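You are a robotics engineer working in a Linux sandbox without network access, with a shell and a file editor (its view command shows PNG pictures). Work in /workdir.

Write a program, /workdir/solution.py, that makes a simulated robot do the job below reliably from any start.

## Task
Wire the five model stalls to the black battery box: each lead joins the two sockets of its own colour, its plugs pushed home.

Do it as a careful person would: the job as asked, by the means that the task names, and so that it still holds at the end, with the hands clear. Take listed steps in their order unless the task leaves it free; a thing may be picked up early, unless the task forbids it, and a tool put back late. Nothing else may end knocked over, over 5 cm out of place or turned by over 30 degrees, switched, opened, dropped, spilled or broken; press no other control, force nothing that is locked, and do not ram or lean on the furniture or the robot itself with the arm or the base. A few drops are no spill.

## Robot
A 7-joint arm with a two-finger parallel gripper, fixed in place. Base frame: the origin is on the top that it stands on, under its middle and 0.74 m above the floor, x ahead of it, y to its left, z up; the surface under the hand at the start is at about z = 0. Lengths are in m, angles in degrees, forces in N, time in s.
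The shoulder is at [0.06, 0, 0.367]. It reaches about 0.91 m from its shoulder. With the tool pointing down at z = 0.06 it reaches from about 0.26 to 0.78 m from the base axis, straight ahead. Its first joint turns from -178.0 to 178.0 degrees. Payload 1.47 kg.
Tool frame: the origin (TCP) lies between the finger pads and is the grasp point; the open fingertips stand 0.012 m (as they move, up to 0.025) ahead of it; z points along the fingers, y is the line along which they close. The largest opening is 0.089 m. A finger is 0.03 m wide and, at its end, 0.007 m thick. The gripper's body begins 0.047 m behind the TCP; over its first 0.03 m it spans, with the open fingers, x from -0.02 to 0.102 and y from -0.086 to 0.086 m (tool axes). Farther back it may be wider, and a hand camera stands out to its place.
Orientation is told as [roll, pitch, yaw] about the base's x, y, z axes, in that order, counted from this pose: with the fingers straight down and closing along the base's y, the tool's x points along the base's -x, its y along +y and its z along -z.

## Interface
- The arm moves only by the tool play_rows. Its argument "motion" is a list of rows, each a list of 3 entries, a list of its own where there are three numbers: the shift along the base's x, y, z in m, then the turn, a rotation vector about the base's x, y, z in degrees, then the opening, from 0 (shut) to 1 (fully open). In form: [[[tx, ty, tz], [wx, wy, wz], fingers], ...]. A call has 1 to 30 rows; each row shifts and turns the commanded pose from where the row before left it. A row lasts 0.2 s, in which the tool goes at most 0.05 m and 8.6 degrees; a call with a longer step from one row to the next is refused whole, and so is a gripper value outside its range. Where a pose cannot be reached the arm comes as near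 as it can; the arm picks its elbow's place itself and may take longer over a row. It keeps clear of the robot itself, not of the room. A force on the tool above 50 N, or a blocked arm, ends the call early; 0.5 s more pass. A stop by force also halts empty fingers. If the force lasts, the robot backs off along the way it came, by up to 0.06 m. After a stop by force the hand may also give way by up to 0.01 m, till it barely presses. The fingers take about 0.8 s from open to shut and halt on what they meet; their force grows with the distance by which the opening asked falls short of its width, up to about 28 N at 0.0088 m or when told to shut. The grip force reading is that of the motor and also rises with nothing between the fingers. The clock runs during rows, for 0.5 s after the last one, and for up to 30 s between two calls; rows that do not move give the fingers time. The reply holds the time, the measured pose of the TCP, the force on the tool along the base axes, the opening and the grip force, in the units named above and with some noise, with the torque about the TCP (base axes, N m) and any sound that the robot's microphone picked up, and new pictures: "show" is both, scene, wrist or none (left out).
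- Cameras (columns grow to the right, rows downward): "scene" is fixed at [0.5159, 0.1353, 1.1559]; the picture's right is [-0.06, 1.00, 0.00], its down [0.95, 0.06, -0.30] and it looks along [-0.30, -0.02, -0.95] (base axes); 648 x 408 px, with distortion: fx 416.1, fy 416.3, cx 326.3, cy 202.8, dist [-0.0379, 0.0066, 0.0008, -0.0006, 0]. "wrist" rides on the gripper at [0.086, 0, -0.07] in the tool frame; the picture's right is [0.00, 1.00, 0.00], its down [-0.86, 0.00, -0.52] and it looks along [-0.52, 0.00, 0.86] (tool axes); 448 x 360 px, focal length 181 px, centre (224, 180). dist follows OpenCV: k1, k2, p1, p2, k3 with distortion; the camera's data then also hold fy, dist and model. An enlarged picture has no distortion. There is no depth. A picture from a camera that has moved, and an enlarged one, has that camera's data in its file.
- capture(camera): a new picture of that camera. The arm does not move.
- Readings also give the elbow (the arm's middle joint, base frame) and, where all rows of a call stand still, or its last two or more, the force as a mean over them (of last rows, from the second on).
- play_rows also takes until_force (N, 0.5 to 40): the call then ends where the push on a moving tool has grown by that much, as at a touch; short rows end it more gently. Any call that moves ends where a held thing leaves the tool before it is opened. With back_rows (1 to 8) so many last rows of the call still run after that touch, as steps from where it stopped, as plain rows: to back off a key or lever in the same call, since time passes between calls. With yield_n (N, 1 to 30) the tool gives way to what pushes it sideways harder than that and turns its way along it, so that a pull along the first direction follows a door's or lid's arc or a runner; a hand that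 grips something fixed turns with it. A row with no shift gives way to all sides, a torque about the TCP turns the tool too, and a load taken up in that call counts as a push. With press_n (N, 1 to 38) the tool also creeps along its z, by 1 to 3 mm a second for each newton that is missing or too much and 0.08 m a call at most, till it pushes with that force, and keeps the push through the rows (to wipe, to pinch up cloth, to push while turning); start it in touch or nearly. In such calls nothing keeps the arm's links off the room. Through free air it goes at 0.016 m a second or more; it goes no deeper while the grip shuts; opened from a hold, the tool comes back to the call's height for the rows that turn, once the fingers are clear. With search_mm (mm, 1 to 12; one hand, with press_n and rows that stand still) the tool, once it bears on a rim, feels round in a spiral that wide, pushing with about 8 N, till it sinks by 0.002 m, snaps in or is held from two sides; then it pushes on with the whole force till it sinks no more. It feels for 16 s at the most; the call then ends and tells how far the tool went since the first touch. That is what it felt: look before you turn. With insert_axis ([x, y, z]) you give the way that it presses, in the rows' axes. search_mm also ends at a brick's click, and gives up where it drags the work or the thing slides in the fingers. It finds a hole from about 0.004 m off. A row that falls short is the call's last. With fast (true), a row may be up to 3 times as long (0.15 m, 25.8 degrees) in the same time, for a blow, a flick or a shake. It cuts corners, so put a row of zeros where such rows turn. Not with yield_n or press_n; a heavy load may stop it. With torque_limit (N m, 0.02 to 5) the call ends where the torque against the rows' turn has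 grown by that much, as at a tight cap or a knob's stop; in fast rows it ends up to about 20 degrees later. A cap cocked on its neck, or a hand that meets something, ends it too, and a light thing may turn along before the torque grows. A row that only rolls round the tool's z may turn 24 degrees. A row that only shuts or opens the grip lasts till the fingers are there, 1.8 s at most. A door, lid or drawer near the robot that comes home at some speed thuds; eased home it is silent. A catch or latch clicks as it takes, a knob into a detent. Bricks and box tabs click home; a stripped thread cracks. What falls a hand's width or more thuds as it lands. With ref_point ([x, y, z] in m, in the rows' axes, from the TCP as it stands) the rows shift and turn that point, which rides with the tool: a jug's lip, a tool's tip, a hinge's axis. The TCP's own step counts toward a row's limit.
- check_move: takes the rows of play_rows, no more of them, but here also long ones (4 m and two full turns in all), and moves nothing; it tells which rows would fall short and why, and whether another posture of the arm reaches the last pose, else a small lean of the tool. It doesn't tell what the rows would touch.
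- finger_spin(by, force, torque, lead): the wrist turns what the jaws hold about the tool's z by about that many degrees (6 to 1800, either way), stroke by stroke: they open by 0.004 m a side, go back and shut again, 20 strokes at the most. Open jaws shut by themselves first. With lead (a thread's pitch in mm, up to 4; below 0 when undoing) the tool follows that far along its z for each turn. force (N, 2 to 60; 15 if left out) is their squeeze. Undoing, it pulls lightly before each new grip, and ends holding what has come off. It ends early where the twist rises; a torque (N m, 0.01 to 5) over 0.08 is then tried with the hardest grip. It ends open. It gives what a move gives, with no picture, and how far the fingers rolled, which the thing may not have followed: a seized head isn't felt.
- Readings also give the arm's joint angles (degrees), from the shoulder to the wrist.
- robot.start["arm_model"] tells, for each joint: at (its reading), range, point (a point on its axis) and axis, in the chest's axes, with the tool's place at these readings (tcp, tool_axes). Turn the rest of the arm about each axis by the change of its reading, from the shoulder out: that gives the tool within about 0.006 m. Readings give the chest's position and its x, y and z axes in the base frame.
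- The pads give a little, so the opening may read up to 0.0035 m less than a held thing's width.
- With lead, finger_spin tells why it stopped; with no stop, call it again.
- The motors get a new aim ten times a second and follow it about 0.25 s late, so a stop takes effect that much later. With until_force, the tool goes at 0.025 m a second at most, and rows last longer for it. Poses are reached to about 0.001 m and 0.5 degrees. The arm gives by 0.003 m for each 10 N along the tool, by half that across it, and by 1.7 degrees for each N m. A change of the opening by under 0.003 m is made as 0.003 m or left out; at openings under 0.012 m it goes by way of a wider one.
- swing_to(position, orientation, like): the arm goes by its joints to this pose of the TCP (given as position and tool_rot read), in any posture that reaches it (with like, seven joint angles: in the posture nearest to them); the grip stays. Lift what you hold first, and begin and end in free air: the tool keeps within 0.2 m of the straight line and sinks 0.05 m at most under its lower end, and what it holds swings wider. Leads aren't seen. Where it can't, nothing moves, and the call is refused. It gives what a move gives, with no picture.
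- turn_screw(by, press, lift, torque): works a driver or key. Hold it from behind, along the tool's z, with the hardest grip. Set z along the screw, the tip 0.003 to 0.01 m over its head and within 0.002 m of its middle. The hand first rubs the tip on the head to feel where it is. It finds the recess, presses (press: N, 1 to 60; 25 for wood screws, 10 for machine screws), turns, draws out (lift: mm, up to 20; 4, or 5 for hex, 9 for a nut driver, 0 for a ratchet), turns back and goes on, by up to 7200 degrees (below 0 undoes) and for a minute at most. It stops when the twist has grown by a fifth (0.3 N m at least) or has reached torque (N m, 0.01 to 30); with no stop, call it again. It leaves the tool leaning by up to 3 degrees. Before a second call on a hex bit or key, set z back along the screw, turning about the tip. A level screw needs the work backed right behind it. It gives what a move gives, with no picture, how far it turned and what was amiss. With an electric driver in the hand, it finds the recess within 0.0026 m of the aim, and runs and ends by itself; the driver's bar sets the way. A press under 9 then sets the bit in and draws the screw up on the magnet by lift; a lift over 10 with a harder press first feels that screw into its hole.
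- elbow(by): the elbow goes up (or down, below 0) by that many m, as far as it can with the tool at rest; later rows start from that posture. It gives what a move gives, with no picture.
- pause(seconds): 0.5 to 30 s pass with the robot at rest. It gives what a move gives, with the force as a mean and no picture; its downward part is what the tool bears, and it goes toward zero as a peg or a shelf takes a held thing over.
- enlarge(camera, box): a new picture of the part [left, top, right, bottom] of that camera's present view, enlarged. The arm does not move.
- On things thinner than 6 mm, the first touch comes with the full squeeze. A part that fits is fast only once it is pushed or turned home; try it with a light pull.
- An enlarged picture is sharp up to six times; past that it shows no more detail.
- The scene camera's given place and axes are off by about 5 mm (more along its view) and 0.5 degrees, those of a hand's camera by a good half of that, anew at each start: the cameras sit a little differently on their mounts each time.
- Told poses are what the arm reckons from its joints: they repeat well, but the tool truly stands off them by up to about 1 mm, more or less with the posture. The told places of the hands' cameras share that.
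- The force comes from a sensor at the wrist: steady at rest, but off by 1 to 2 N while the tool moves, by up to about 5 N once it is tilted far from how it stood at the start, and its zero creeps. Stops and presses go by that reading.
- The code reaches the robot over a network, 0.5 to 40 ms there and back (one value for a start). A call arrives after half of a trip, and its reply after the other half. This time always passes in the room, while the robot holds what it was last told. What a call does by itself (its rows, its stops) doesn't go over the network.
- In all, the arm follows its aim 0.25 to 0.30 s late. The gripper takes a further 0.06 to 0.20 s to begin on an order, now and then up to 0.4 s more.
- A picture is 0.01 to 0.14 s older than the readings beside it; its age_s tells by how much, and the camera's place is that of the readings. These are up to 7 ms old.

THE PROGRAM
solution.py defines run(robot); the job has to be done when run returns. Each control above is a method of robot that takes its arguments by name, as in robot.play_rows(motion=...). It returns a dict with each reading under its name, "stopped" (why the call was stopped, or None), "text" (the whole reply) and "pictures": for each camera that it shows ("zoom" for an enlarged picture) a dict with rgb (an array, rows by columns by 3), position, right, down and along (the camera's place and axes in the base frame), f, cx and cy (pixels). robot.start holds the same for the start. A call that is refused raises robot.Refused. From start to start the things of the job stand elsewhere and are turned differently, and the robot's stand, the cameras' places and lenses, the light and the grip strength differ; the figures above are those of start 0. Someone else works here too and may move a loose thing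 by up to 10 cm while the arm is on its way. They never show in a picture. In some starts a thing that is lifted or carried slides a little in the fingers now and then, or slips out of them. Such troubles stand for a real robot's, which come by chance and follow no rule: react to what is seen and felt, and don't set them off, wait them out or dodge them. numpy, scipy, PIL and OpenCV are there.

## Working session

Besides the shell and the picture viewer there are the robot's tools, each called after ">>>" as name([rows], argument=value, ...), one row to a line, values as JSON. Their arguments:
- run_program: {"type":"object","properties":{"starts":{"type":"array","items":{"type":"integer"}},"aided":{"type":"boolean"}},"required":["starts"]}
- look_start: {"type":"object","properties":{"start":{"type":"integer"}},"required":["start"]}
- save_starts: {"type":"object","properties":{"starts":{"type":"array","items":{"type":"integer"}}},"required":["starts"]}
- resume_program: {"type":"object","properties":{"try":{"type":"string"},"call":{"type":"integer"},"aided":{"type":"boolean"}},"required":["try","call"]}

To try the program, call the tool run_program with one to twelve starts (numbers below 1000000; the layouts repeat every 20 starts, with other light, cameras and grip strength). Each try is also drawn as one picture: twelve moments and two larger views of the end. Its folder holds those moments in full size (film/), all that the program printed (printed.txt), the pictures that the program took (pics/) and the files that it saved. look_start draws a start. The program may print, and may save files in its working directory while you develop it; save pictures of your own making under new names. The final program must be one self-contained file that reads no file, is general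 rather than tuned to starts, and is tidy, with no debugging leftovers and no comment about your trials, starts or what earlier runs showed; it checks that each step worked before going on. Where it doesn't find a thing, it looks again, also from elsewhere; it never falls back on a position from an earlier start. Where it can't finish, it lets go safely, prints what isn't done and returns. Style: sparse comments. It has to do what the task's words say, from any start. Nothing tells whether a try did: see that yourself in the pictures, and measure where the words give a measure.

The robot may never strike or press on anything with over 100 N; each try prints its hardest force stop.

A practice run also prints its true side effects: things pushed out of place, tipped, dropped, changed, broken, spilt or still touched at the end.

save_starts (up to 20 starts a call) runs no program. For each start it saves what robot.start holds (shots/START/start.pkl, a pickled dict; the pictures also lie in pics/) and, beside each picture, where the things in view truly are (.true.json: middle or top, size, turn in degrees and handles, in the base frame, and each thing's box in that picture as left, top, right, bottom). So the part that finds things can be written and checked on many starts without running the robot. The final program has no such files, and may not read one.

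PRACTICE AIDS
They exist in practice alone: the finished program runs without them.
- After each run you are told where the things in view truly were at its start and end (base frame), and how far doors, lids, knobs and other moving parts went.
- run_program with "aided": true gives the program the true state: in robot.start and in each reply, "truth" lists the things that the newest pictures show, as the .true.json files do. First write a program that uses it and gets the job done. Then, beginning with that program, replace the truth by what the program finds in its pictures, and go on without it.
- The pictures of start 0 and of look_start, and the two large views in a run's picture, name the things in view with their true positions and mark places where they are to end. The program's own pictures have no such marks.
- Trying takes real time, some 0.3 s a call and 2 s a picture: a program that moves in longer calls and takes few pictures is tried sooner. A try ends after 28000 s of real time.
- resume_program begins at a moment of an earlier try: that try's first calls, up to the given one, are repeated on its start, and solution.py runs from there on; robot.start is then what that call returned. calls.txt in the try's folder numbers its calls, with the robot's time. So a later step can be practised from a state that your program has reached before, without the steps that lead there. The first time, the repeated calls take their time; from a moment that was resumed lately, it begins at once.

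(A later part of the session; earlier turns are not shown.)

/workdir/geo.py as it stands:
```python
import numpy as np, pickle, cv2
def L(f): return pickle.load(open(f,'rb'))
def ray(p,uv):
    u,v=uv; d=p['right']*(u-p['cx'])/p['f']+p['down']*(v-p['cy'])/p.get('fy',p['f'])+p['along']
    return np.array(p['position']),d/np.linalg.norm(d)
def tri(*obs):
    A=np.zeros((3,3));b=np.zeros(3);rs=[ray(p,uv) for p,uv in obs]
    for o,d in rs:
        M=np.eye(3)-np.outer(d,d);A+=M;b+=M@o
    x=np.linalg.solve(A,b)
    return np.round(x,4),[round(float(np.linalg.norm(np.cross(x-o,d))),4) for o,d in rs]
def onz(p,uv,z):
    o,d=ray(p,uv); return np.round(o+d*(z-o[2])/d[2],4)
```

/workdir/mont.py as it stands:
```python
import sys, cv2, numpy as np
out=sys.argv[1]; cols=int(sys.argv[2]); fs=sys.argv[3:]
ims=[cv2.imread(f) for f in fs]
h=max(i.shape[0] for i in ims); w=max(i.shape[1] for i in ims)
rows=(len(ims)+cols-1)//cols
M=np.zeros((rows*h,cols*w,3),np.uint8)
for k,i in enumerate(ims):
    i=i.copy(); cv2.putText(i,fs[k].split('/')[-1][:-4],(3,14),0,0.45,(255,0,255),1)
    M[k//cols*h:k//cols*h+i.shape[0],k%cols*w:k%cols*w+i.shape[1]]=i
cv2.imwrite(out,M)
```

>>> run_program(starts=[0], aided=true)

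```text
start 0: the program ran to its end; ended at 50 s after 36 calls; force stops 0; side effects: none; picture: runs/004_start0/film.png
truly, at the start (base frame, m): red lead middle [0.331, 0.265, 0.016]; red plug middle [0.209, 0.286, 0.02], turned -90.0 degrees; red plug middle [0.209, 0.244, 0.02], turned -90.0 degrees; yellow lead middle [0.334, -0.32, 0.016]; yellow plug middle [0.217, -0.283, 0.02], turned -98.0 degrees; yellow plug middle [0.211, -0.324, 0.02], turned -98.0 degrees; green lead middle [0.323, -0.403, 0.016]; green plug middle [0.205, -0.366, 0.02], turned -98.0 degrees; green plug middle [0.2, -0.408, 0.02], turned -98.0 degrees; blue lead middle [0.331, 0.345, 0.016]; blue plug middle [0.209, 0.366, 0.02], turned -90.0 degrees; blue plug middle [0.209, 0.324, 0.02], turned -90.0 degrees; white lead middle [0.331, 0.185, 0.016]; white plug middle [0.209, 0.206, 0.02], turned -90.0 degrees; white plug middle [0.209, 0.164, 0.02], turned -90.0 degrees; wide lead board middle [0.305, 0.265, 0.007], turned -90.0 degrees
truly, at the end (base frame, m): red lead middle [0.331, 0.265, 0.016]; red plug middle [0.209, 0.286, 0.02], turned -90.0 degrees; red plug middle [0.209, 0.244, 0.02], turned -90.0 degrees; yellow lead middle [0.334, -0.32, 0.016]; yellow plug middle [0.217, -0.283, 0.02], turned -98.0 degrees; yellow plug middle [0.211, -0.324, 0.02], turned -98.0 degrees; green lead middle [0.323, -0.403, 0.016]; green plug middle [0.205, -0.366, 0.02], turned -98.0 degrees; green plug middle [0.2, -0.408, 0.02], turned -98.0 degrees; blue lead middle [0.331, 0.345, 0.016]; blue plug middle [0.209, 0.366, 0.02], turned -90.0 degrees; blue plug middle [0.209, 0.324, 0.02], turned -90.0 degrees; white lead middle [0.314, 0.246, 0.031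]; white plug middle [0.196, 0.222, 0.02], turned -64.0 degrees; white plug middle [0.234, 0.164, 0.02], turned 2.0 degrees; wide lead board middle [0.305, 0.265, 0.007], turned -90.0 degrees
 -1.5] 0.012
go [0.3  0.12 0.17] [ -0. -30.  90.] -> [0.282, 0.1327, 0.1691] [13.8, -10.6, 68.4] [-88.5, 117.8, 95.5, 160.4, -80.7, 106.6, -175.0] None [0.4, 0.3, -0.8] 0.012
go [0.2555 0.002  0.1433] [  0. -30. 180.] -> [0.282, 0.1337, 0.1688] [13.8, -10.6, 69.0] [-88.0, 117.6, 95.6, 160.2, -80.6, 106.5, -175.2] None [0.6, 0.1, -0.8] 0.012
go [0.2255 0.002  0.0913] [  0. -30. 180.] -> [0.2808, 0.1336, 0.1696] [13.9, -10.6, 69.4] [-88.0, 117.6, 95.8, 160.3, -80.3, 106.6, -175.5] None [0.4, 0.2, -0.5] 0.012
go [0.2255 0.002  0.0713] [  0. -30. 180.] -> [0.2239, 0.1635, 0.1862] [13.5, -2.3, 94.9] [-62.3, 116.8, 104.6, 157.5, -72.3, 117.7, -175.3] None [0.3, 0.0, -0.6] 0.012
time: 33.7
position: [0.2239, 0.1635, 0.1862]
tool_rot: [13.5, -2.3, 94.9]
ft_force: [0.3, 0.0, -0.6]
moment: [-0.01, 0.06, 0.0]
opening: 0.012
finger_force: 27.8
joint angles: [-62.3, 116.8, 104.6, 157.5, -72.3, 117.7, -175.3]
elbow: [0.2289, -0.2131, 0.2471]
joints allow a turn about the tool's z of: [360.0, 0.0]
chest position: [0.0, 0.0001, 0.3671]
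chest axes: [[1.0, 0.0, 0.0], [0.0, 1.0, 0.0], [0.0, 0.0, 1.0]]
time: 46.3
position: [0.2229, 0.1641, 0.1804]
tool_rot: [13.6, -2.3, 94.9]
ft_force: [0.4, 0.0, -0.6]
mean force: [0.34, 0.03, -0.57]
moment: [-0.01, 0.06, -0.01]
opening: 0.012
finger_force: 27.4
joint angles: [-63.1, 117.1, 103.0, 158.0, -73.6, 117.4, -175.8]
elbow: [0.2261, -0.214, 0.244]
out of reach, approached as far as the arm can: row 3, 4, 5, 6, 7, 8, 9, 10 (row 3: joint 2, 7 at its end (1 is at the shoulder); short by 0.0 m and 0.0 degrees)
joints allow a turn about the tool's z of: [360.0, 0.0]
chest position: [0.0, 0.0001, 0.3671]
chest axes: [[1.0, 0.0, 0.0], [0.0, 1.0, 0.0], [0.0, 0.0, 1.0]]
go [0.2229 0.1641 0.1804] [  0. -30. 180.] -> [0.2229, 0.1641, 0.1803] [13.6, -2.3, 94.9] [-63.1, 117.1, 103.0, 158.0, -73.6, 117.4, -175.8] None [0.2, 0.0, -0.4] 0.0268
go [0.2429 0.1641 0.2803] [  0. -30. 180.] -> [0.2226, 0.1651, 0.1812] [13.6, -2.3, 94.9] [-62.7, 117.0, 103.3, 157.9, -73.4, 117.3, -175.5] None [0.2, -0.2, -0.6] 0.0268
go [0.4 0.3 0.3] [  0. -30. 180.] -> [0.2231, 0.1659, 0.1823] [13.6, -2.2, 95.4] [-61.9, 117.5, 103.6, 157.5, -73.4, 118.0, -175.5] None [0.3, 0.1, -0.5] 0.0268
[{'name': 'white plug', 'centre': [0.196, 0.222, 0.02], 'size': [0.012, 0.012, 0.048], 'yaw': -64.0, 'tilt': 90, 'foot_top_z': [0.014, 0.026]}, {'name': 'white plug', 'centre': [0.234, 0.164, 0.02], 'size': [0.012, 0.012, 0.048], 'yaw': 2.0, 'tilt': 90, 'foot_top_z': [0.014, 0.026]}]
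```

```bash
cd /workdir/runs/004_start0; head -24 printed.txt | cut -c1-200;  python3 ../../mont.py ../../v/a.png 3 g0.png g2.png g3.png g4.png g4z.png i0.png; python3 ../../mont.py ../../v/b.png 2 s1.png s2.png
```

```text
go [0.2253 0.164  0.1895] [ 0. 60.  0.] -> [0.2256, 0.1631, 0.1899] [0.2, 60.0, -0.1] [31.1, 16.3, -7.9, 133.3, 21.6, 89.0, -170.1] None [0.6, -0.3, -1.8] 0.0312
go [0.2253 0.164  0.0695] [ 0. 60.  0.] -> [0.2256, 0.1647, 0.0689] [0.1, 60.3, 0.5] [28.0, 37.0, -3.1, 128.8, 23.7, 74.1, -175.5] None [0.7, -0.4, -1.7] 0.0312
go [0.2253 0.164  0.0435] [ 0. 60.  0.] -> [0.2248, 0.164, 0.0434] [0.1, 59.8, 0.0] [25.8, 40.9, -0.9, 127.8, 23.4, 70.2, -175.6] None [0.5, -0.3, -1.5] 0.0312
go [0.2253 0.164  0.0355] [ 0. 60.  0.] -> [0.2244, 0.1636, 0.0393] [0.1, 59.9, -0.1] [21.8, 41.7, 2.6, 127.6, 21.1, 69.1, -173.7] stopped in row 4: the force on the tool changed by as much as was ask
go [0.2244 0.1636 0.0403] [ 0. 60.  0.] -> [0.2247, 0.1636, 0.0406] [0.1, 59.9, 0.0] [20.2, 41.6, 4.1, 127.8, 20.0, 68.8, -172.8] None [0.6, -0.3, -1.5] 0.0312
time: 8.1
position: [0.2247, 0.1636, 0.0406]
tool_rot: [-0.9, 59.8, -0.9]
ft_force: [0.4, -0.3, -1.4]
mean force: [0.42, -0.2, -1.39]
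moment: [0.01, 0.22, -0.06]
opening: 0.012
finger_force: 28.1
joint angles: [20.4, 41.6, 4.0, 127.7, 19.9, 68.9, -172.3]
elbow: [0.2781, 0.0851, 0.551]
joints allow a turn about the tool's z of: [360.0, -70.0]
chest position: [0.0, 0.0001, 0.3671]
chest axes: [[1.0, 0.0, 0.0], [0.0, 1.0, 0.0], [0.0, 0.0, 1.0]]
go [0.2253 0.164  0.1595] [ 0. 60.  0.] -> [0.2253, 0.1636, 0.1594] [0.0, 60.2, 0.4] [14.3, 21.4, 9.5, 133.1, 17.9, 83.2, -167.3] None [0.5, 0.0, -1.5] 0.012
go [0.3  0.12 0.17] [ -0. -30.  90.] -> [0.282, 0.1327, 0.1691] [13.8, -10.6, 68.4] [-88.5, 117.8, 95.5, 160.4, -80.7, 106.6, -175.0] None [0.4, 0.3, -0.8] 0.012
go [0.2555 0.002  0.1433] [  0. -30. 180.] -> [0.282, 0.1337, 0.1688] [13.8, -10.6, 69.0] [-88.0, 117.6, 95.6, 160.2, -80.6, 106.5, -175.2] None [0.6, 0.1, -0.8] 0.012
go [0.2255 0.002  0.0913] [  0. -30. 180.] -> [0.2808, 0.1336, 0.1696] [13.9, -10.6, 69.4] [-88.0, 117.6, 95.8, 160.3, -80.3, 106.6, -175.5] None [0.4, 0.2, -0.5] 0.012
go [0.2255 0.002  0.0713] [  0. -30. 180.] -> [0.2239, 0.1635, 0.1862] [13.5, -2.3, 94.9] [-62.3, 116.8, 104.6, 157.5, -72.3, 117.7, -175.3] None [0.3, 0.0, -0.6] 0.012
time: 33.7
```

View /workdir/v/a.png

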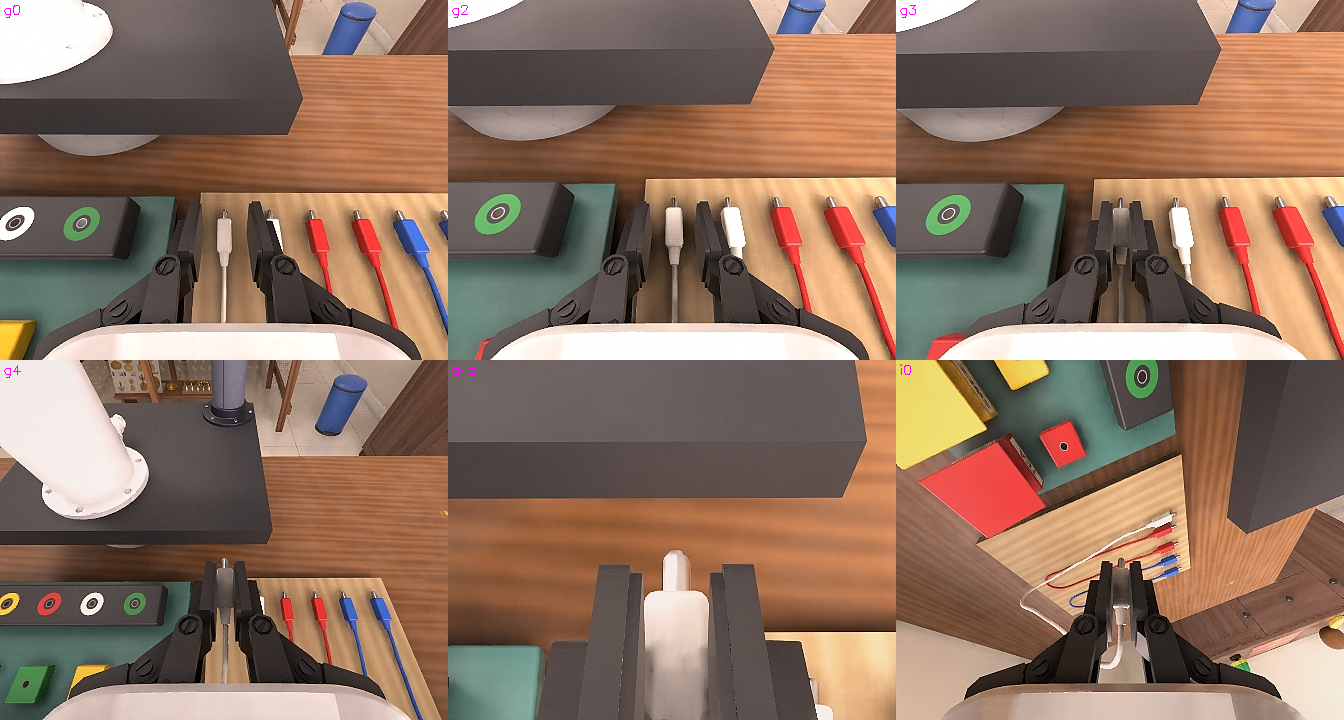

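View /workdir/v/b.png

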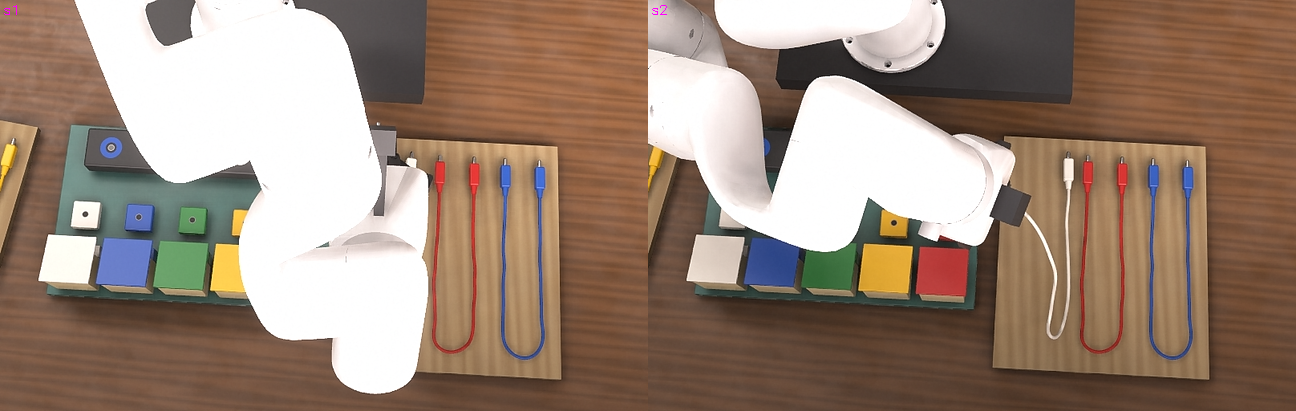

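```bash
cd /workdir; python3 -c "
from geo import *
r='runs/004_start0/'
g0,g2,g3,g4,i0,s2=[L(r+n+'.pkl') for n in 'g0 g2 g3 g4 i0 s2'.split()]
print('plate top corner',tri((g0,(302,98)),(g2,(773-448,48)),(g4,(271,529-360))))
print('plate bottom corner',tri((g0,(288,134)),(g2,(752-448,104)),(g4,(267,543-360))))
print('box green',tri((g0,(82,223)),(g2,(498-448,213)),(g4,(135,603-360)),(i0,(1141-896,376-360))))
print('base corner',tri((g0,(175,197)),(g2,(616-448,184)),(i0,(1176-896,437-360))))
print('board corner',tri((g0,(201,193)),(g2,(645-448,179)),(i0,(1181-896,455-360))))
print('plate', onz(s2,(777-648,78),0.1),onz(s2,(1072-648,92),0.1), 'pole',onz(g4,(228,415-360),0.1))
"
mkdir -p src; cat > src/kin.py <<'EOF'
import numpy as np
import cv2
from scipy.optimize import least_squares
from scipy.spatial.transform import Rotation

UP = np.array([0.0, 0.0, 1.0])
TOOL_DOWN = np.diag([-1.0, 1.0, -1.0])


def heading(deg):
    a = np.radians(deg)
    return np.stack([np.cos(a), np.sin(a), np.zeros_like(a)], -1)


def wrap(deg):
    return (deg + 180.0) % 360.0 - 180.0


def axes_of(pose):
    """Tool axes of poses [x, y, z, yaw, pitch]."""
    pose = np.asarray(pose, float)
    flat = pose.reshape(-1, 5)
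    axes = Rotation.from_euler("yz", flat[:, [4, 3]], degrees=True).as_matrix() @ TOOL_DOWN
    return axes.reshape(pose.shape[:-1] + (3, 3))


class Kinematics:
    def __init__(self, start):
        model = start["arm_model"]
        chest = np.array(start["chest position"])
        self.zero = np.radians(model["at"])
        self.low, self.high = np.radians(model["range"]).T
        self.points = np.array(model["point"]) + chest
        self.axes = np.array(model["axis"])
        self.axes /= np.linalg.norm(self.axes, axis=1, keepdims=True)
        self.tcp = np.array(model["tcp"]) + chest
        self.tool = np.array(model["tool_axes"]).T
        self.skew = np.array([np.cross(np.eye(3), a) for a in self.axes])

    def forward(self, q):
        n = len(q)
        rot, shift = np.tile(np.eye(3), (n, 1, 1)), np.zeros((n, 3))
        points, axes = np.empty((n, 7, 3)), np.empty((n, 7, 3))
        for j in range(7):
            points[:, j] = rot @ self.points[j] + shift
            axes[:, j] = rot @ self.axes[j]
            a = (q[:, j] - self.zero[j])[:, None, None]
            k = self.skew[j]
            rot = rot @ (np.eye(3) + np.sin(a) * k + (1 - np.cos(a)) * (k @ k))
            shift = points[:, j] - rot @ self.points[j]
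        return rot @ self.tcp + shift, rot @ self.tool, points, axes

    def follow(self, q, poses, rounds=3, settle=0.0):
        """Joints nearest to q that reach the poses, and by how much they miss."""
        target = axes_of(poses)
        for _ in range(rounds + 1):
            tcp, rot, points, axes = self.forward(q)
            turn = Rotation.from_matrix(target @ rot.transpose(0, 2, 1)).as_rotvec()
            error = np.hstack([poses[:, :3] - tcp, 0.2 * turn])
            if _ == rounds:
                break
            jac = np.concatenate([np.cross(axes, tcp[:, None] - points), 0.2 * axes], 2)
            room = np.minimum(q - self.low, self.high - q)
            inward = np.sign((self.low + self.high) / 2 - q)
            drift = 0.3 * inward * np.clip(0.2 - room, 0, None)
            drift[:, 2] -= settle * q[:, 2]
            weight = np.clip(room / 0.1, 0.05, 1.0)[:, :, None]
            gram = jac.transpose(0, 2, 1) @ (weight * jac) + 2e-5 * np.eye(6)
            rest = error - np.einsum("nji,nj->ni", jac, drift)
            step = ((weight * jac) @ np.linalg.solve(gram, rest[:, :, None]))[:, :, 0] + drift
            step /= np.maximum(1.0, np.abs(step).max(1, keepdims=True) / 0.35)
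            q = np.clip(q + step, self.low + 0.01, self.high - 0.01)
        return q, np.linalg.norm(error, axis=1), points
EOF
cat > t_kin.py <<'EOF'
import sys; sys.path.insert(0,'src')
from kin import *
import pickle,time
st=pickle.load(open('shots/0/start.pkl','rb'))
K=Kinematics(st)
np.set_printoptions(precision=3,suppress=True,linewidth=160)
print(K.forward(np.radians([[14.3, 21.4, 9.5, 133.1, 17.9, 83.2, -167.3]]))[:3], axes_of([0,0,0,0.4,60.2]))
def track(q,a,b,n=25):
    q=np.tile(q,(len(b),1)); worst=np.zeros(len(b))
    for t in np.linspace(0,1,n)[1:]:
        q,e,pts=K.follow(q,a+(b-a)*t,settle=0.05); worst=np.maximum(worst,e)
    return q,worst,pts
q0=np.radians([14.3, 21.4, 9.5, 133.1, 17.9, 83.2, -167.3]); a=np.array([0.225,0.164,0.16,0,60])
for S in ([0.206,0.0,0.073],[0.17,0.09,0.073],[0.286,-0.05,0.057],[0.286,0.08,0.057]):
    phis=np.arange(-150,151,30.)
    b=np.array([np.r_[S+0.0195*heading(p),p-180,-30] for p in phis])
    t=time.time(); q,w,pts=track(q0,a,b); print(S,time.time()-t)
    for p,qq,ww,pp in zip(phis,q,w,pts): print(p,np.degrees(qq).round(0),round(ww,4),pp[3],pp[5])
EOF
python3 t_kin.py
```

```text
plate top corner (array([0.134 , 0.216 , 0.0987]), [0.0008, 0.0006, 0.0013])
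plate bottom corner (array([0.1323, 0.2189, 0.0626]), [0.0006, 0.001, 0.0009])
box green (array([0.2043, 0.0547, 0.04  ]), [0.0005, 0.0002, 0.0011, 0.0005])
base corner (array([0.1726, 0.1173, 0.0187]), [0.0006, 0.0005, 0.0008])
board corner (array([0.1666, 0.1408, 0.0155]), [0.0006, 0.0004, 0.0005])
plate [ 0.1299 -0.1394  0.1   ] [0.1255 0.2086 0.1   ] pole [-0.1007  0.1679  0.1   ]
(array([[0.226, 0.164, 0.16 ]]), array([[[-0.498, -0.007, -0.867],
        [-0.003,  1.   , -0.006],
        [ 0.867,  0.   , -0.498]]]), array([[[0.06 , 0.   , 0.367],
        [0.06 , 0.   , 0.367],
        [0.164, 0.026, 0.64 ],
        [0.208, 0.047, 0.621],
        [0.403, 0.148, 0.347],
        [0.403, 0.148, 0.347],
        [0.356, 0.164, 0.234]]])) [[-0.497 -0.007 -0.868]
 [-0.003  1.    -0.006]
 [ 0.868  0.    -0.497]]
[0.206, 0.0, 0.073] 0.028780698776245117
-150.0 [-107.  -52.  -67.  180.  -69.   57.   55.] 0.3144 [0.079 0.223 0.563] [-0.073 -0.032  0.375]
-120.0 [172.  -6.  86. 179. 163. -19. 174.] 0.4419 [ 0.08  -0.056  0.659] [ 0.026 -0.131  0.32 ]
-90.0 [174. -13.  85. 180. 170. -17. 171.] 0.4794 [ 0.117 -0.058  0.654] [ 0.026 -0.124  0.321]
-60.0 [149. -35. 174. 136. 174. -41. 174.] 0.3234 [ 0.24  -0.113  0.576] [ 0.335 -0.204  0.25 ]
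-30.0 [-109.  -33.  109.  161.   55.   58.  -25.] 0.1035 [0.163 0.151 0.602] [ 0.294 -0.014  0.321]
0.0 [-102.  -27.  114.  161.   39.   48.  -29.] 0.0618 [0.138 0.137 0.62 ] [0.291 0.037 0.32 ]
30.0 [-86. -26. 113. 164.  31.  42. -37.] 0.0467 [0.099 0.15  0.621] [0.261 0.085 0.317]
60.0 [-61. -35. 110. 168.  41.  39. -58.] 0.0474 [0.015 0.184 0.597] [0.204 0.125 0.307]
90.0 [-32. -50. 114. 174.  66.  43. -84.] 0.0627 [-0.115  0.168  0.54 ] [0.13  0.136 0.291]
120.0 [ -1. -55. 126. 180.  90.  45. -99.] 0.1205 [-0.196  0.047  0.512] [0.059 0.104 0.277]
150.0 [174. -79.  88. 180. 111.  90.  48.] 0.3854 [ 0.341 -0.08   0.426] [-0.002 -0.122  0.363]
[0.17, 0.09, 0.073] 0.02770376205444336
-150.0 [174.  14.  36. 180. 174.  -2. 174.] 0.4982 [-0.052 -0.02   0.642] [-0.035 -0.067  0.294]
-120.0 [150.  -6. 104. 180. 174. -17. 174.] 0.4465 [ 0.073 -0.066  0.657] [ 0.022 -0.12   0.314]
-90.0 [174. -82. 113. 180.  79.  87. 174.] 0.479 [ 0.347 -0.077  0.387] [ 0.006 -0.113  0.311]
-60.0 [174. -21.  67. 180. 156.  -8. 170.] 0.4751 [ 0.14  -0.056  0.648] [-0.015 -0.111  0.338]
-30.0 [-53.   5.  64. 172.  29.  32.  14.] 0.1071 [ 0.128 -0.012  0.657] [0.229 0.035 0.324]
0.0 [-42.  12.  59. 167.  -2.  35.  20.] 0.0542 [ 0.155 -0.025  0.648] [0.251 0.064 0.322]
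30.0 [-75. -18. 119. 162.  31.  44. -19.] 0.0333 [0.074 0.124 0.637] [0.228 0.151 0.323]
60.0 [-59. -19. 117. 164.  21.  40. -26.] 0.0255 [0.041 0.124 0.637] [0.183 0.179 0.321]
90.0 [-32. -25. 110. 168.  26.  36. -43.] 0.0295 [-0.032  0.117  0.625] [0.118 0.185 0.315]
120.0 [ -2. -43. 111. 173.  56.  39. -74.] 0.0449 [-0.15   0.057  0.57 ] [0.044 0.161 0.297]
150.0 [ 28. -52. 121. 180.  81.  42. -94.] 0.075 [-0.179 -0.078  0.526] [0.004 0.098 0.284]
[0.286, -0.05, 0.057] 0.027478456497192383
-150.0 [174. -24.  58. 180. 174. -19. 172.] 0.5892 [ 0.148 -0.053  0.646] [-0.034 -0.105  0.35 ]
-120.0 [-58.  12.  25. 165.  77.  25.  10.] 0.1329 [ 0.136 -0.08   0.643] [ 0.236 -0.111  0.308]
-90.0 [-54.  15.  21. 159.  41.  31.  17.] 0.0492 [ 0.149 -0.09   0.637] [ 0.264 -0.13   0.307]
-60.0 [-50.  19.  21. 152.  14.  37.  19.] 0.0173 [ 0.167 -0.097  0.628] [ 0.305 -0.132  0.307]
-30.0 [-40.  22.  20. 147.  -3.  43.  13.] 0.0 [ 0.189 -0.085  0.621] [ 0.346 -0.104  0.308]
0.0 [-32.  22.  21. 146. -18.  45.   6.] 0.0 [ 0.202 -0.066  0.62 ] [ 0.363 -0.058  0.309]
30.0 [-29.  21.  26. 149. -36.  45.   1.] 0.0 [ 0.202 -0.051  0.623] [ 0.353 -0.012  0.309]
60.0 [-40.  22.  42. 154. -60.  47.  -1.] 0.0001 [ 0.194 -0.065  0.625] [0.324 0.017 0.309]
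90.0 [-96. -28. 119. 170. -20.   9. -47.] 0.0065 [0.123 0.155 0.613] [0.231 0.048 0.297]
120.0 [-87. -45. 117. 180. -25. -22. -60.] 0.0496 [0.096 0.226 0.557] [0.174 0.012 0.29 ]
150.0 [ -15.   58.   21.  179.   28.  -86. -168.] 0.0787 [ 0.33  -0.052  0.481] [0.099 0.04  0.234]
[0.286, 0.08, 0.057] 0.027435302734375
-150.0 [-174.  -18.  174.  145.  174.  -16. -146.] 0.4467 [0.199 0.009 0.63 ] [0.374 0.    0.326]
-120.0 [-76.  38.  53. 158. 170.   3. -80.] 0.0116 [ 0.149 -0.189  0.579] [ 0.285 -0.071  0.278]
-90.0 [-18.  12.  18. 164.  81.  27.  10.] 0.0033 [ 0.17  -0.019  0.643] [0.273 0.002 0.308]
-60.0 [-18.  16.  18. 158.  44.  31.  17.] 0.0001 [ 0.186 -0.025  0.636] [ 0.307 -0.     0.307]
-30.0 [-12.  19.  16. 150.  19.  38.  17.] 0.0 [ 0.204 -0.015  0.627] [0.344 0.021 0.307]
0.0 [ -2.  22.  14. 145.   2.  43.  11.] 0.0 [0.216 0.007 0.621] [0.364 0.065 0.308]
30.0 [  8.  22.  14. 144. -13.  45.   3.] 0.0 [0.214 0.033 0.62 ] [0.355 0.115 0.309]
60.0 [ 14.  20.  15. 147. -29.  44.  -3.] 0.0 [0.202 0.051 0.624] [0.321 0.149 0.309]
90.0 [ 16.  18.  19. 154. -50.  40.  -7.] 0.0 [0.185 0.055 0.632] [0.277 0.158 0.308]
120.0 [  6.  15.  31. 161. -77.  39.  -8.] 0.0001 [0.176 0.04  0.639] [0.238 0.142 0.308]
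150.0 [-57. -45. 114. 178. -32. -20. -55.] 0.0004 [-0.023  0.213  0.558] [0.164 0.079 0.292]
```

```bash
cd /workdir; ls . src runs
```

```text
.:
base.py
geo.py
mont.py
pics
runs
shots
solution.py
src
start0
t_kin.py
topview.py
v

runs:
002_start0
003_start0
004_start0

src:
kin.py
```

```bash
cd /workdir; cat base.py > solution.py; cat >> solution.py <<'EOF'
def run(robot):
    def p(t,d): print(t,d['time'],d['position'],d['tool_rot'],d['joint angles'],d['opening'],d['ft_force'],d['stopped'])
    for i in range(5): p('zero',robot.play_rows(motion=[[[0,0,0],[0,0,0],1]]))
    for i in range(3): p('pause',robot.pause(seconds=0.5))
    for i in range(6): p('x+1cm',robot.play_rows(motion=[[[0.01,0,0],[0,0,0],1]]))
    for i in range(6): p('y+.5mm',robot.play_rows(motion=[[[0,0.0005,0],[0,0,0],1]]))
    for i in range(4): p('y-10cm',robot.play_rows(motion=[[[0,-0.025,0],[0,0,0],1]]*4))
    for i in range(2): p('zero',robot.play_rows(motion=[[[0,0,0],[0,0,0],1]]*4))
    p('swing',robot.swing_to(position=[0.4,0,0.3],orientation=[0,0,180],like=[0,0,0,120,0,60,0]))
    p('swing',robot.swing_to(position=[0.4,0,0.3],orientation=[0,0,180],like=[-30,0,30,120,0,60,0]))
    for i in range(3): p('zero',robot.play_rows(motion=[[[0,0,0],[0,0,0],1]]*10))
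    for i in range(4): p('z',robot.play_rows(motion=[[[0,0,-0.01*(-1)**i],[0,0,0],1]]*10))
    p('swing',robot.swing_to(position=[0.4,0,0.31],orientation=[0,0,180],like=[0,0,0,120,0,60,0]))
    p('swing',robot.swing_to(position=[0.4,0,0.32],orientation=[0,0,180],like=[0,0,0,120,0,60,0]))
    print(robot.check_move(motion=[[[0,0,-0.1],[0,0,0],1]]))
    print(robot.check_move(motion=[[[0,0,-0.4],[0,0,0],1]]))
    print(robot.check_move(motion=[[[0,0,0],[0,0,170],1],[[0,0,0],[0,0,170],1]]))
EOF
```

```text
(no output)
```

>>> run_program(starts=[0], aided=true)

```text
start 0: the program ran to its end; ended at 49 s after 40 calls; force stops 0; side effects: none; picture: runs/005_start0/film.png
truly, at the start (base frame, m): red lead middle [0.331, 0.265, 0.016]; red plug middle [0.209, 0.286, 0.02], turned -90.0 degrees; red plug middle [0.209, 0.244, 0.02], turned -90.0 degrees; yellow lead middle [0.334, -0.32, 0.016]; yellow plug middle [0.217, -0.283, 0.02], turned -98.0 degrees; yellow plug middle [0.211, -0.324, 0.02], turned -98.0 degrees; green lead middle [0.323, -0.403, 0.016]; green plug middle [0.205, -0.366, 0.02], turned -98.0 degrees; green plug middle [0.2, -0.408, 0.02], turned -98.0 degrees; blue lead middle [0.331, 0.345, 0.016]; blue plug middle [0.209, 0.366, 0.02], turned -90.0 degrees; blue plug middle [0.209, 0.324, 0.02], turned -90.0 degrees; white lead middle [0.331, 0.185, 0.016]; white plug middle [0.209, 0.206, 0.02], turned -90.0 degrees; white plug middle [0.209, 0.164, 0.02], turned -90.0 degrees; wide lead board middle [0.305, 0.265, 0.007], turned -90.0 degrees
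truly, at the end (base frame, m): red lead middle [0.331, 0.265, 0.016]; red plug middle [0.209, 0.286, 0.02], turned -90.0 degrees; red plug middle [0.209, 0.244, 0.02], turned -90.0 degrees; yellow lead middle [0.334, -0.32, 0.016]; yellow plug middle [0.217, -0.283, 0.02], turned -98.0 degrees; yellow plug middle [0.211, -0.324, 0.02], turned -98.0 degrees; green lead middle [0.323, -0.403, 0.016]; green plug middle [0.205, -0.366, 0.02], turned -98.0 degrees; green plug middle [0.2, -0.408, 0.02], turned -98.0 degrees; blue lead middle [0.331, 0.345, 0.016]; blue plug middle [0.209, 0.366, 0.02], turned -90.0 degrees; blue plug middle [0.209, 0.324, 0.02], turned -90.0 degrees; white lead middle [0.331, 0.185, 0.016]; white plug middle [0.209, 0.206, 0.02], turned -90.0 degrees; white plug middle [0.209, 0.164, 0.02], turned -90.0 degrees; model stall street middle [0.275, -0.05, 0.04], turned -90.0 degrees
 the last pose)', 'truth': [{'name': 'red lead', 'centre': [0.331, 0.265, 0.016], 'corners': [[0.232, 0.286, 0.02], [0.232, 0.244, 0.02], [0.414, 0.246, 0.016], [0.414, 0.278, 0.016]], 'top_z': 0.02}, {'name': 'red plug', 'centre': [0.209, 0.286, 0.02], 'size': [0.012, 0.012, 0.048], 'yaw': -90.0, 'tilt': 90, 'foot_top_z': [0.014, 0.026]}, {'name': 'red plug', 'centre': [0.209, 0.244, 0.02], 'size': [0.012, 0.012, 0.048], 'yaw': -90.0, 'tilt': 90, 'foot_top_z': [0.014, 0.026]}, {'name': 'yellow lead', 'centre': [0.334, -0.32, 0.016], 'corners': [[0.234, -0.328, 0.02], [0.412, -0.347, 0.016], [0.419, -0.318, 0.016], [0.239, -0.286, 0.02]], 'top_z': 0.02}, {'name': 'yellow plug', 'centre': [0.217, -0.283, 0.02], 'size': [0.012, 0.012, 0.048], 'yaw': -98.0, 'tilt': 90, 'foot_top_z': [0.014, 0.026]}, {'name': 'yellow plug', 'centre': [0.211, -0.324, 0.02], 'size': [0.012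, 0.012, 0.048], 'yaw': -98.0, 'tilt': 90, 'foot_top_z': [0.014, 0.026]}, {'name': 'green lead', 'centre': [0.323, -0.403, 0.016], 'corners': [[0.222, -0.411, 0.02], [0.403, -0.433, 0.016], [0.409, -0.405, 0.016], [0.228, -0.369, 0.02]], 'top_z': 0.02}, {'name': 'green plug', 'centre': [0.205, -0.366, 0.02], 'size': [0.012, 0.012, 0.048], 'yaw': -98.0, 'tilt': 90, 'foot_top_z': [0.014, 0.026]}, {'name': 'green plug', 'centre': [0.2, -0.408, 0.02], 'size': [0.012, 0.012, 0.048], 'yaw': -98.0, 'tilt': 90, 'foot_top_z': [0.014, 0.026]}, {'name': 'blue lead', 'centre': [0.331, 0.345, 0.016], 'corners': [[0.232, 0.366, 0.02], [0.232, 0.324, 0.02], [0.416, 0.33, 0.016], [0.417, 0.361, 0.016]], 'top_z': 0.02}, {'name': 'blue plug', 'centre': [0.209, 0.366, 0.02], 'size': [0.012, 0.012, 0.048], 'yaw': -90.0, 'tilt': 90, 'foot_top_z': [0.014, 0.026]}, {'name': 'blue plug', 'centre': [0.209, 0.324, 0.02], 'size': [0.012, 0.012, 0.048], 'yaw': -90.0, 'tilt': 90, 'foot_top_z': [0.014, 0.026]}, {'name': 'white lead', 'centre': [0.331, 0.185, 0.016], 'corners': [[0.232, 0.206, 0.02], [0.232, 0.164, 0.02], [0.414, 0.167, 0.016], [0.414, 0.198, 0.016]], 'top_z': 0.02}, {'name': 'white plug', 'centre': [0.209, 0.206, 0.02], 'size': [0.012, 0.012, 0.048], 'yaw': -90.0, 'tilt': 90, 'foot_top_z': [0.014, 0.026]}, {'name': 'white plug', 'centre': [0.209, 0.164, 0.02], 'size': [0.012, 0.012, 0.048], 'yaw': -90.0, 'tilt': 90, 'foot_top_z': [0.014, 0.026]}, {'name': 'model stall street', 'centre': [0.275, -0.05, 0.04], 'size': [0.33, 0.21, 0.081], 'yaw': -90.0, 'tilt': 0, 'foot_top_z': [0.0, 0.081]}], 'pictures': {}}
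```

```bash
cd /workdir; cat runs/$(ls runs | tail -1)/printed.txt | cut -c1-330
```

```text
zero 0.8 [0.3164, 0.4102, 0.3267] [0.0, 0.0, 0.0] [52.0, 2.8, 6.1, 113.7, -0.3, 63.5, -121.8] 0.0887 [0.0, 0.0, 0.0] None
zero 1.6 [0.3163, 0.4102, 0.3266] [0.0, 0.0, 0.0] [52.0, 2.8, 6.1, 113.7, -0.3, 63.5, -121.8] 0.0887 [0.0, 0.0, 0.0] None
zero 2.3 [0.3163, 0.4102, 0.3266] [0.0, 0.0, 0.0] [52.0, 2.8, 6.1, 113.7, -0.3, 63.5, -121.8] 0.0887 [-0.1, -0.1, 0.0] None
zero 3.1 [0.3163, 0.4102, 0.3266] [0.0, 0.0, 0.0] [52.0, 2.8, 6.1, 113.7, -0.3, 63.5, -121.8] 0.0887 [-0.1, -0.1, 0.0] None
zero 3.9 [0.3163, 0.4102, 0.3266] [0.0, 0.0, 0.0] [52.0, 2.8, 6.1, 113.7, -0.3, 63.5, -121.8] 0.0887 [0.0, 0.0, 0.0] None
pause 4.9 [0.3163, 0.4102, 0.3266] [0.0, 0.0, 0.0] [52.0, 2.8, 6.1, 113.7, -0.3, 63.5, -121.8] 0.0887 [0.0, 0.0, 0.1] None
pause 5.9 [0.3163, 0.4102, 0.3266] [0.0, 0.0, 0.0] [52.0, 2.8, 6.1, 113.7, -0.3, 63.5, -121.8] 0.0887 [0.0, 0.1, 0.0] None
pause 6.9 [0.3163, 0.4102, 0.3266] [0.0, 0.0, 0.0] [52.0, 2.8, 6.1, 113.7, -0.3, 63.5, -121.8] 0.0887 [0.0, 0.0, 0.1] None
x+1cm 7.7 [0.3262, 0.4101, 0.3266] [0.0, 0.0, 0.0] [51.4, 3.8, 5.7, 112.5, -0.4, 63.7, -122.7] 0.0887 [-0.2, 0.0, -0.2] None
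x+1cm 8.4 [0.3364, 0.4105, 0.3265] [0.0, 0.1, 0.0] [50.8, 4.9, 5.3, 111.2, -0.5, 64.0, -123.7] 0.0887 [0.3, 0.0, -0.1] None
x+1cm 9.2 [0.3464, 0.4104, 0.3271] [0.0, 0.0, 0.0] [50.3, 5.9, 5.0, 109.9, -0.5, 64.2, -124.6] 0.0887 [0.1, 0.1, -0.1] None
x+1cm 9.9 [0.3565, 0.4102, 0.3267] [0.0, 0.0, 0.0] [49.7, 7.0, 4.7, 108.6, -0.6, 64.5, -125.4] 0.0887 [0.1, 0.1, -0.3] None
x+1cm 10.7 [0.3667, 0.4103, 0.327] [0.0, 0.0, 0.1] [49.1, 8.2, 4.3, 107.1, -0.6, 64.8, -126.4] 0.0887 [-0.1, -0.1, -0.2] None
x+1cm 11.5 [0.3764, 0.41, 0.3266] [0.0, 0.1, 0.0] [48.5, 9.3, 4.1, 105.7, -0.7, 65.1, -127.2] 0.0887 [0.0, 0.0, -0.2] None
y+.5mm 12.2 [0.3763, 0.4108, 0.3267] [0.0, 0.0, 0.0] [48.6, 9.4, 4.1, 105.6, -0.7, 65.1, -127.1] 0.0887 [0.0, 0.0, -0.3] None
y+.5mm 13.0 [0.3766, 0.4106, 0.3267] [0.0, 0.0, 0.0] [48.6, 9.4, 4.1, 105.6, -0.7, 65.1, -127.1] 0.0887 [0.0, 0.0, -0.2] None
y+.5mm 13.8 [0.3762, 0.4122, 0.3266] [0.0, 0.0, 0.1] [48.6, 9.5, 4.1, 105.4, -0.7, 65.1, -127.0] 0.0887 [0.2, 0.1, -0.3] None
y+.5mm 14.6 [0.3763, 0.4121, 0.3265] [0.0, 0.0, 0.0] [48.6, 9.5, 4.1, 105.4, -0.7, 65.1, -127.0] 0.0887 [0.2, 0.1, -0.2] None
y+.5mm 15.3 [0.3759, 0.4131, 0.3265] [0.0, 0.0, 0.1] [48.7, 9.7, 4.2, 105.2, -0.8, 65.1, -126.9] 0.0887 [0.2, 0.0, -0.2] None
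y+.5mm 16.1 [0.376, 0.4129, 0.3264] [0.0, 0.0, 0.0] [48.7, 9.6, 4.2, 105.3, -0.8, 65.1, -126.9] 0.0887 [0.1, 0.1, -0.2] None
y-10cm 17.4 [0.376, 0.3132, 0.3267] [0.1, 0.0, 0.1] [43.5, -4.6, 1.1, 122.2, 0.2, 62.3, -135.5] 0.0887 [-0.1, 0.0, -0.5] None
y-10cm 18.8 [0.3761, 0.2131, 0.3265] [0.1, 0.0, 0.0] [38.7, -16.9, -4.4, 134.3, -1.3, 62.4, -144.9] 0.0887 [-0.1, 0.0, -0.1] None
y-10cm 20.2 [0.3755, 0.1129, 0.3267] [0.1, 0.0, 0.0] [33.1, -27.0, -12.0, 142.1, -5.9, 64.4, -155.1] 0.0887 [0.2, 0.0, -0.2] None
y-10cm 21.6 [0.3764, 0.0131, 0.3266] [0.1, 0.0, 0.0] [26.7, -32.8, -21.2, 144.9, -12.2, 66.5, -166.5] 0.0887 [0.1, 0.2, -0.1] None
zero 22.9 [0.3764, 0.0132, 0.3267] [0.0, 0.0, 0.0] [26.6, -32.7, -21.1, 144.8, -12.3, 66.6, -166.5] 0.0887 [0.1, 0.2, -0.2] None
zero 24.3 [0.3763, 0.0132, 0.3267] [0.0, 0.0, 0.0] [26.6, -32.7, -21.1, 144.8, -12.3, 66.6, -166.5] 0.0887 [0.1, 0.2, -0.2] None
swing 28.3 [0.3999, -0.0001, 0.2999] [0.2, -0.1, 179.8] [-0.4, -23.6, 0.4, 144.6, 0.0, 59.1, 0.3] 0.0887 [0.1, 0.0, 0.0] None
swing 29.2 [0.3999, 0.0002, 0.3] [0.2, 0.0, 179.9] [-5.2, -23.7, 5.0, 144.6, 2.1, 59.1, -1.6] 0.0887 [0.1, 0.0, -0.3] None
zero 31.7 [0.3999, 0.0001, 0.3] [0.2, -0.1, 179.9] [-5.2, -23.7, 4.9, 144.6, 2.1, 59.1, -1.6] 0.0887 [0.2, -0.1, -0.3] None
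zero 34.3 [0.3999, 0.0001, 0.3] [0.2, -0.1, 179.9] [-5.2, -23.7, 4.9, 144.6, 2.1, 59.1, -1.6] 0.0887 [0.2, 0.1, -0.3] None
zero 36.9 [0.3999, 0.0001, 0.3] [0.2, -0.1, 179.9] [-5.2, -23.7, 4.9, 144.6, 2.1, 59.1, -1.6] 0.0887 [0.1, 0.0, -0.2] None
z 39.5 [0.4, 0.0002, 0.2002] [0.2, -0.1, 179.9] [-5.2, -12.4, 5.5, 153.3, 1.5, 39.1, -0.9] 0.0887 [0.1, 0.1, -0.1] None
z 42.0 [0.3996, 0.0002, 0.3] [0.2, 0.0, 179.9] [-4.8, -23.8, 4.6, 144.6, 1.9, 59.2, -1.5] 0.0887 [0.1, 0.1, -0.1] None
z 44.6 [0.4, 0.0002, 0.2002] [0.2, -0.1, 179.9] [-4.9, -12.4, 5.2, 153.3, 1.4, 39.1, -0.8] 0.0887 [0.1, 0.1, -0.1] None
z 47.2 [0.4, 0.0001, 0.3004] [0.2, 0.0, 179.9] [-6.7, -23.9, 6.4, 144.5, 2.8, 59.2, -2.2] 0.0887 [0.0, 0.1, -0.3] None
swing 48.0 [0.4001, 0.0003, 0.3099] [0.2, 0.0, 179.9] [0.2, -24.3, 0.0, 143.4, -0.3, 60.9, 0.4] 0.0887 [0.1, 0.1, -0.4] None
swing 48.9 [0.4002, 0.0001, 0.3201] [0.2, 0.0, 179.9] [0.1, -24.9, 0.0, 142.1, -0.2, 62.8, 0.4] 0.0887 [0.2, 0.1, 0.1] None
{'stopped': None, 'text': 'every row is in reach', 'every row is in reach': '', 'truth': [{'name': 'red lead', 'centre': [0.331, 0.265, 0.016], 'corners': [[0.232, 0.286, 0.02], [0.232, 0.244, 0.02], [0.414, 0.246, 0.016], [0.414, 0.278, 0.016]], 'top_z': 0.02}, {'name': 'red plug', 'centre': [0.209, 0.286, 0.02], 'size': [0.012
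{'stopped': None, 'text': 'every row is in reach', 'every row is in reach': '', 'truth': [{'name': 'red lead', 'centre': [0.331, 0.265, 0.016], 'corners': [[0.232, 0.286, 0.02], [0.232, 0.244, 0.02], [0.414, 0.246, 0.016], [0.414, 0.278, 0.016]], 'top_z': 0.02}, {'name': 'red plug', 'centre': [0.209, 0.286, 0.02], 'size': [0.012
{'stopped': None, 'text': 'would fall short: row 2 (row 2: joint 2, 7 at its end (1 is at the shoulder); short by 0.002 m and 94.0 degrees; another posture of the arm reaches the last pose)', 'would fall short': 'row 2 (row 2: joint 2, 7 at its end (1 is at the shoulder); short by 0.002 m and 94.0 degrees; another posture of the
```

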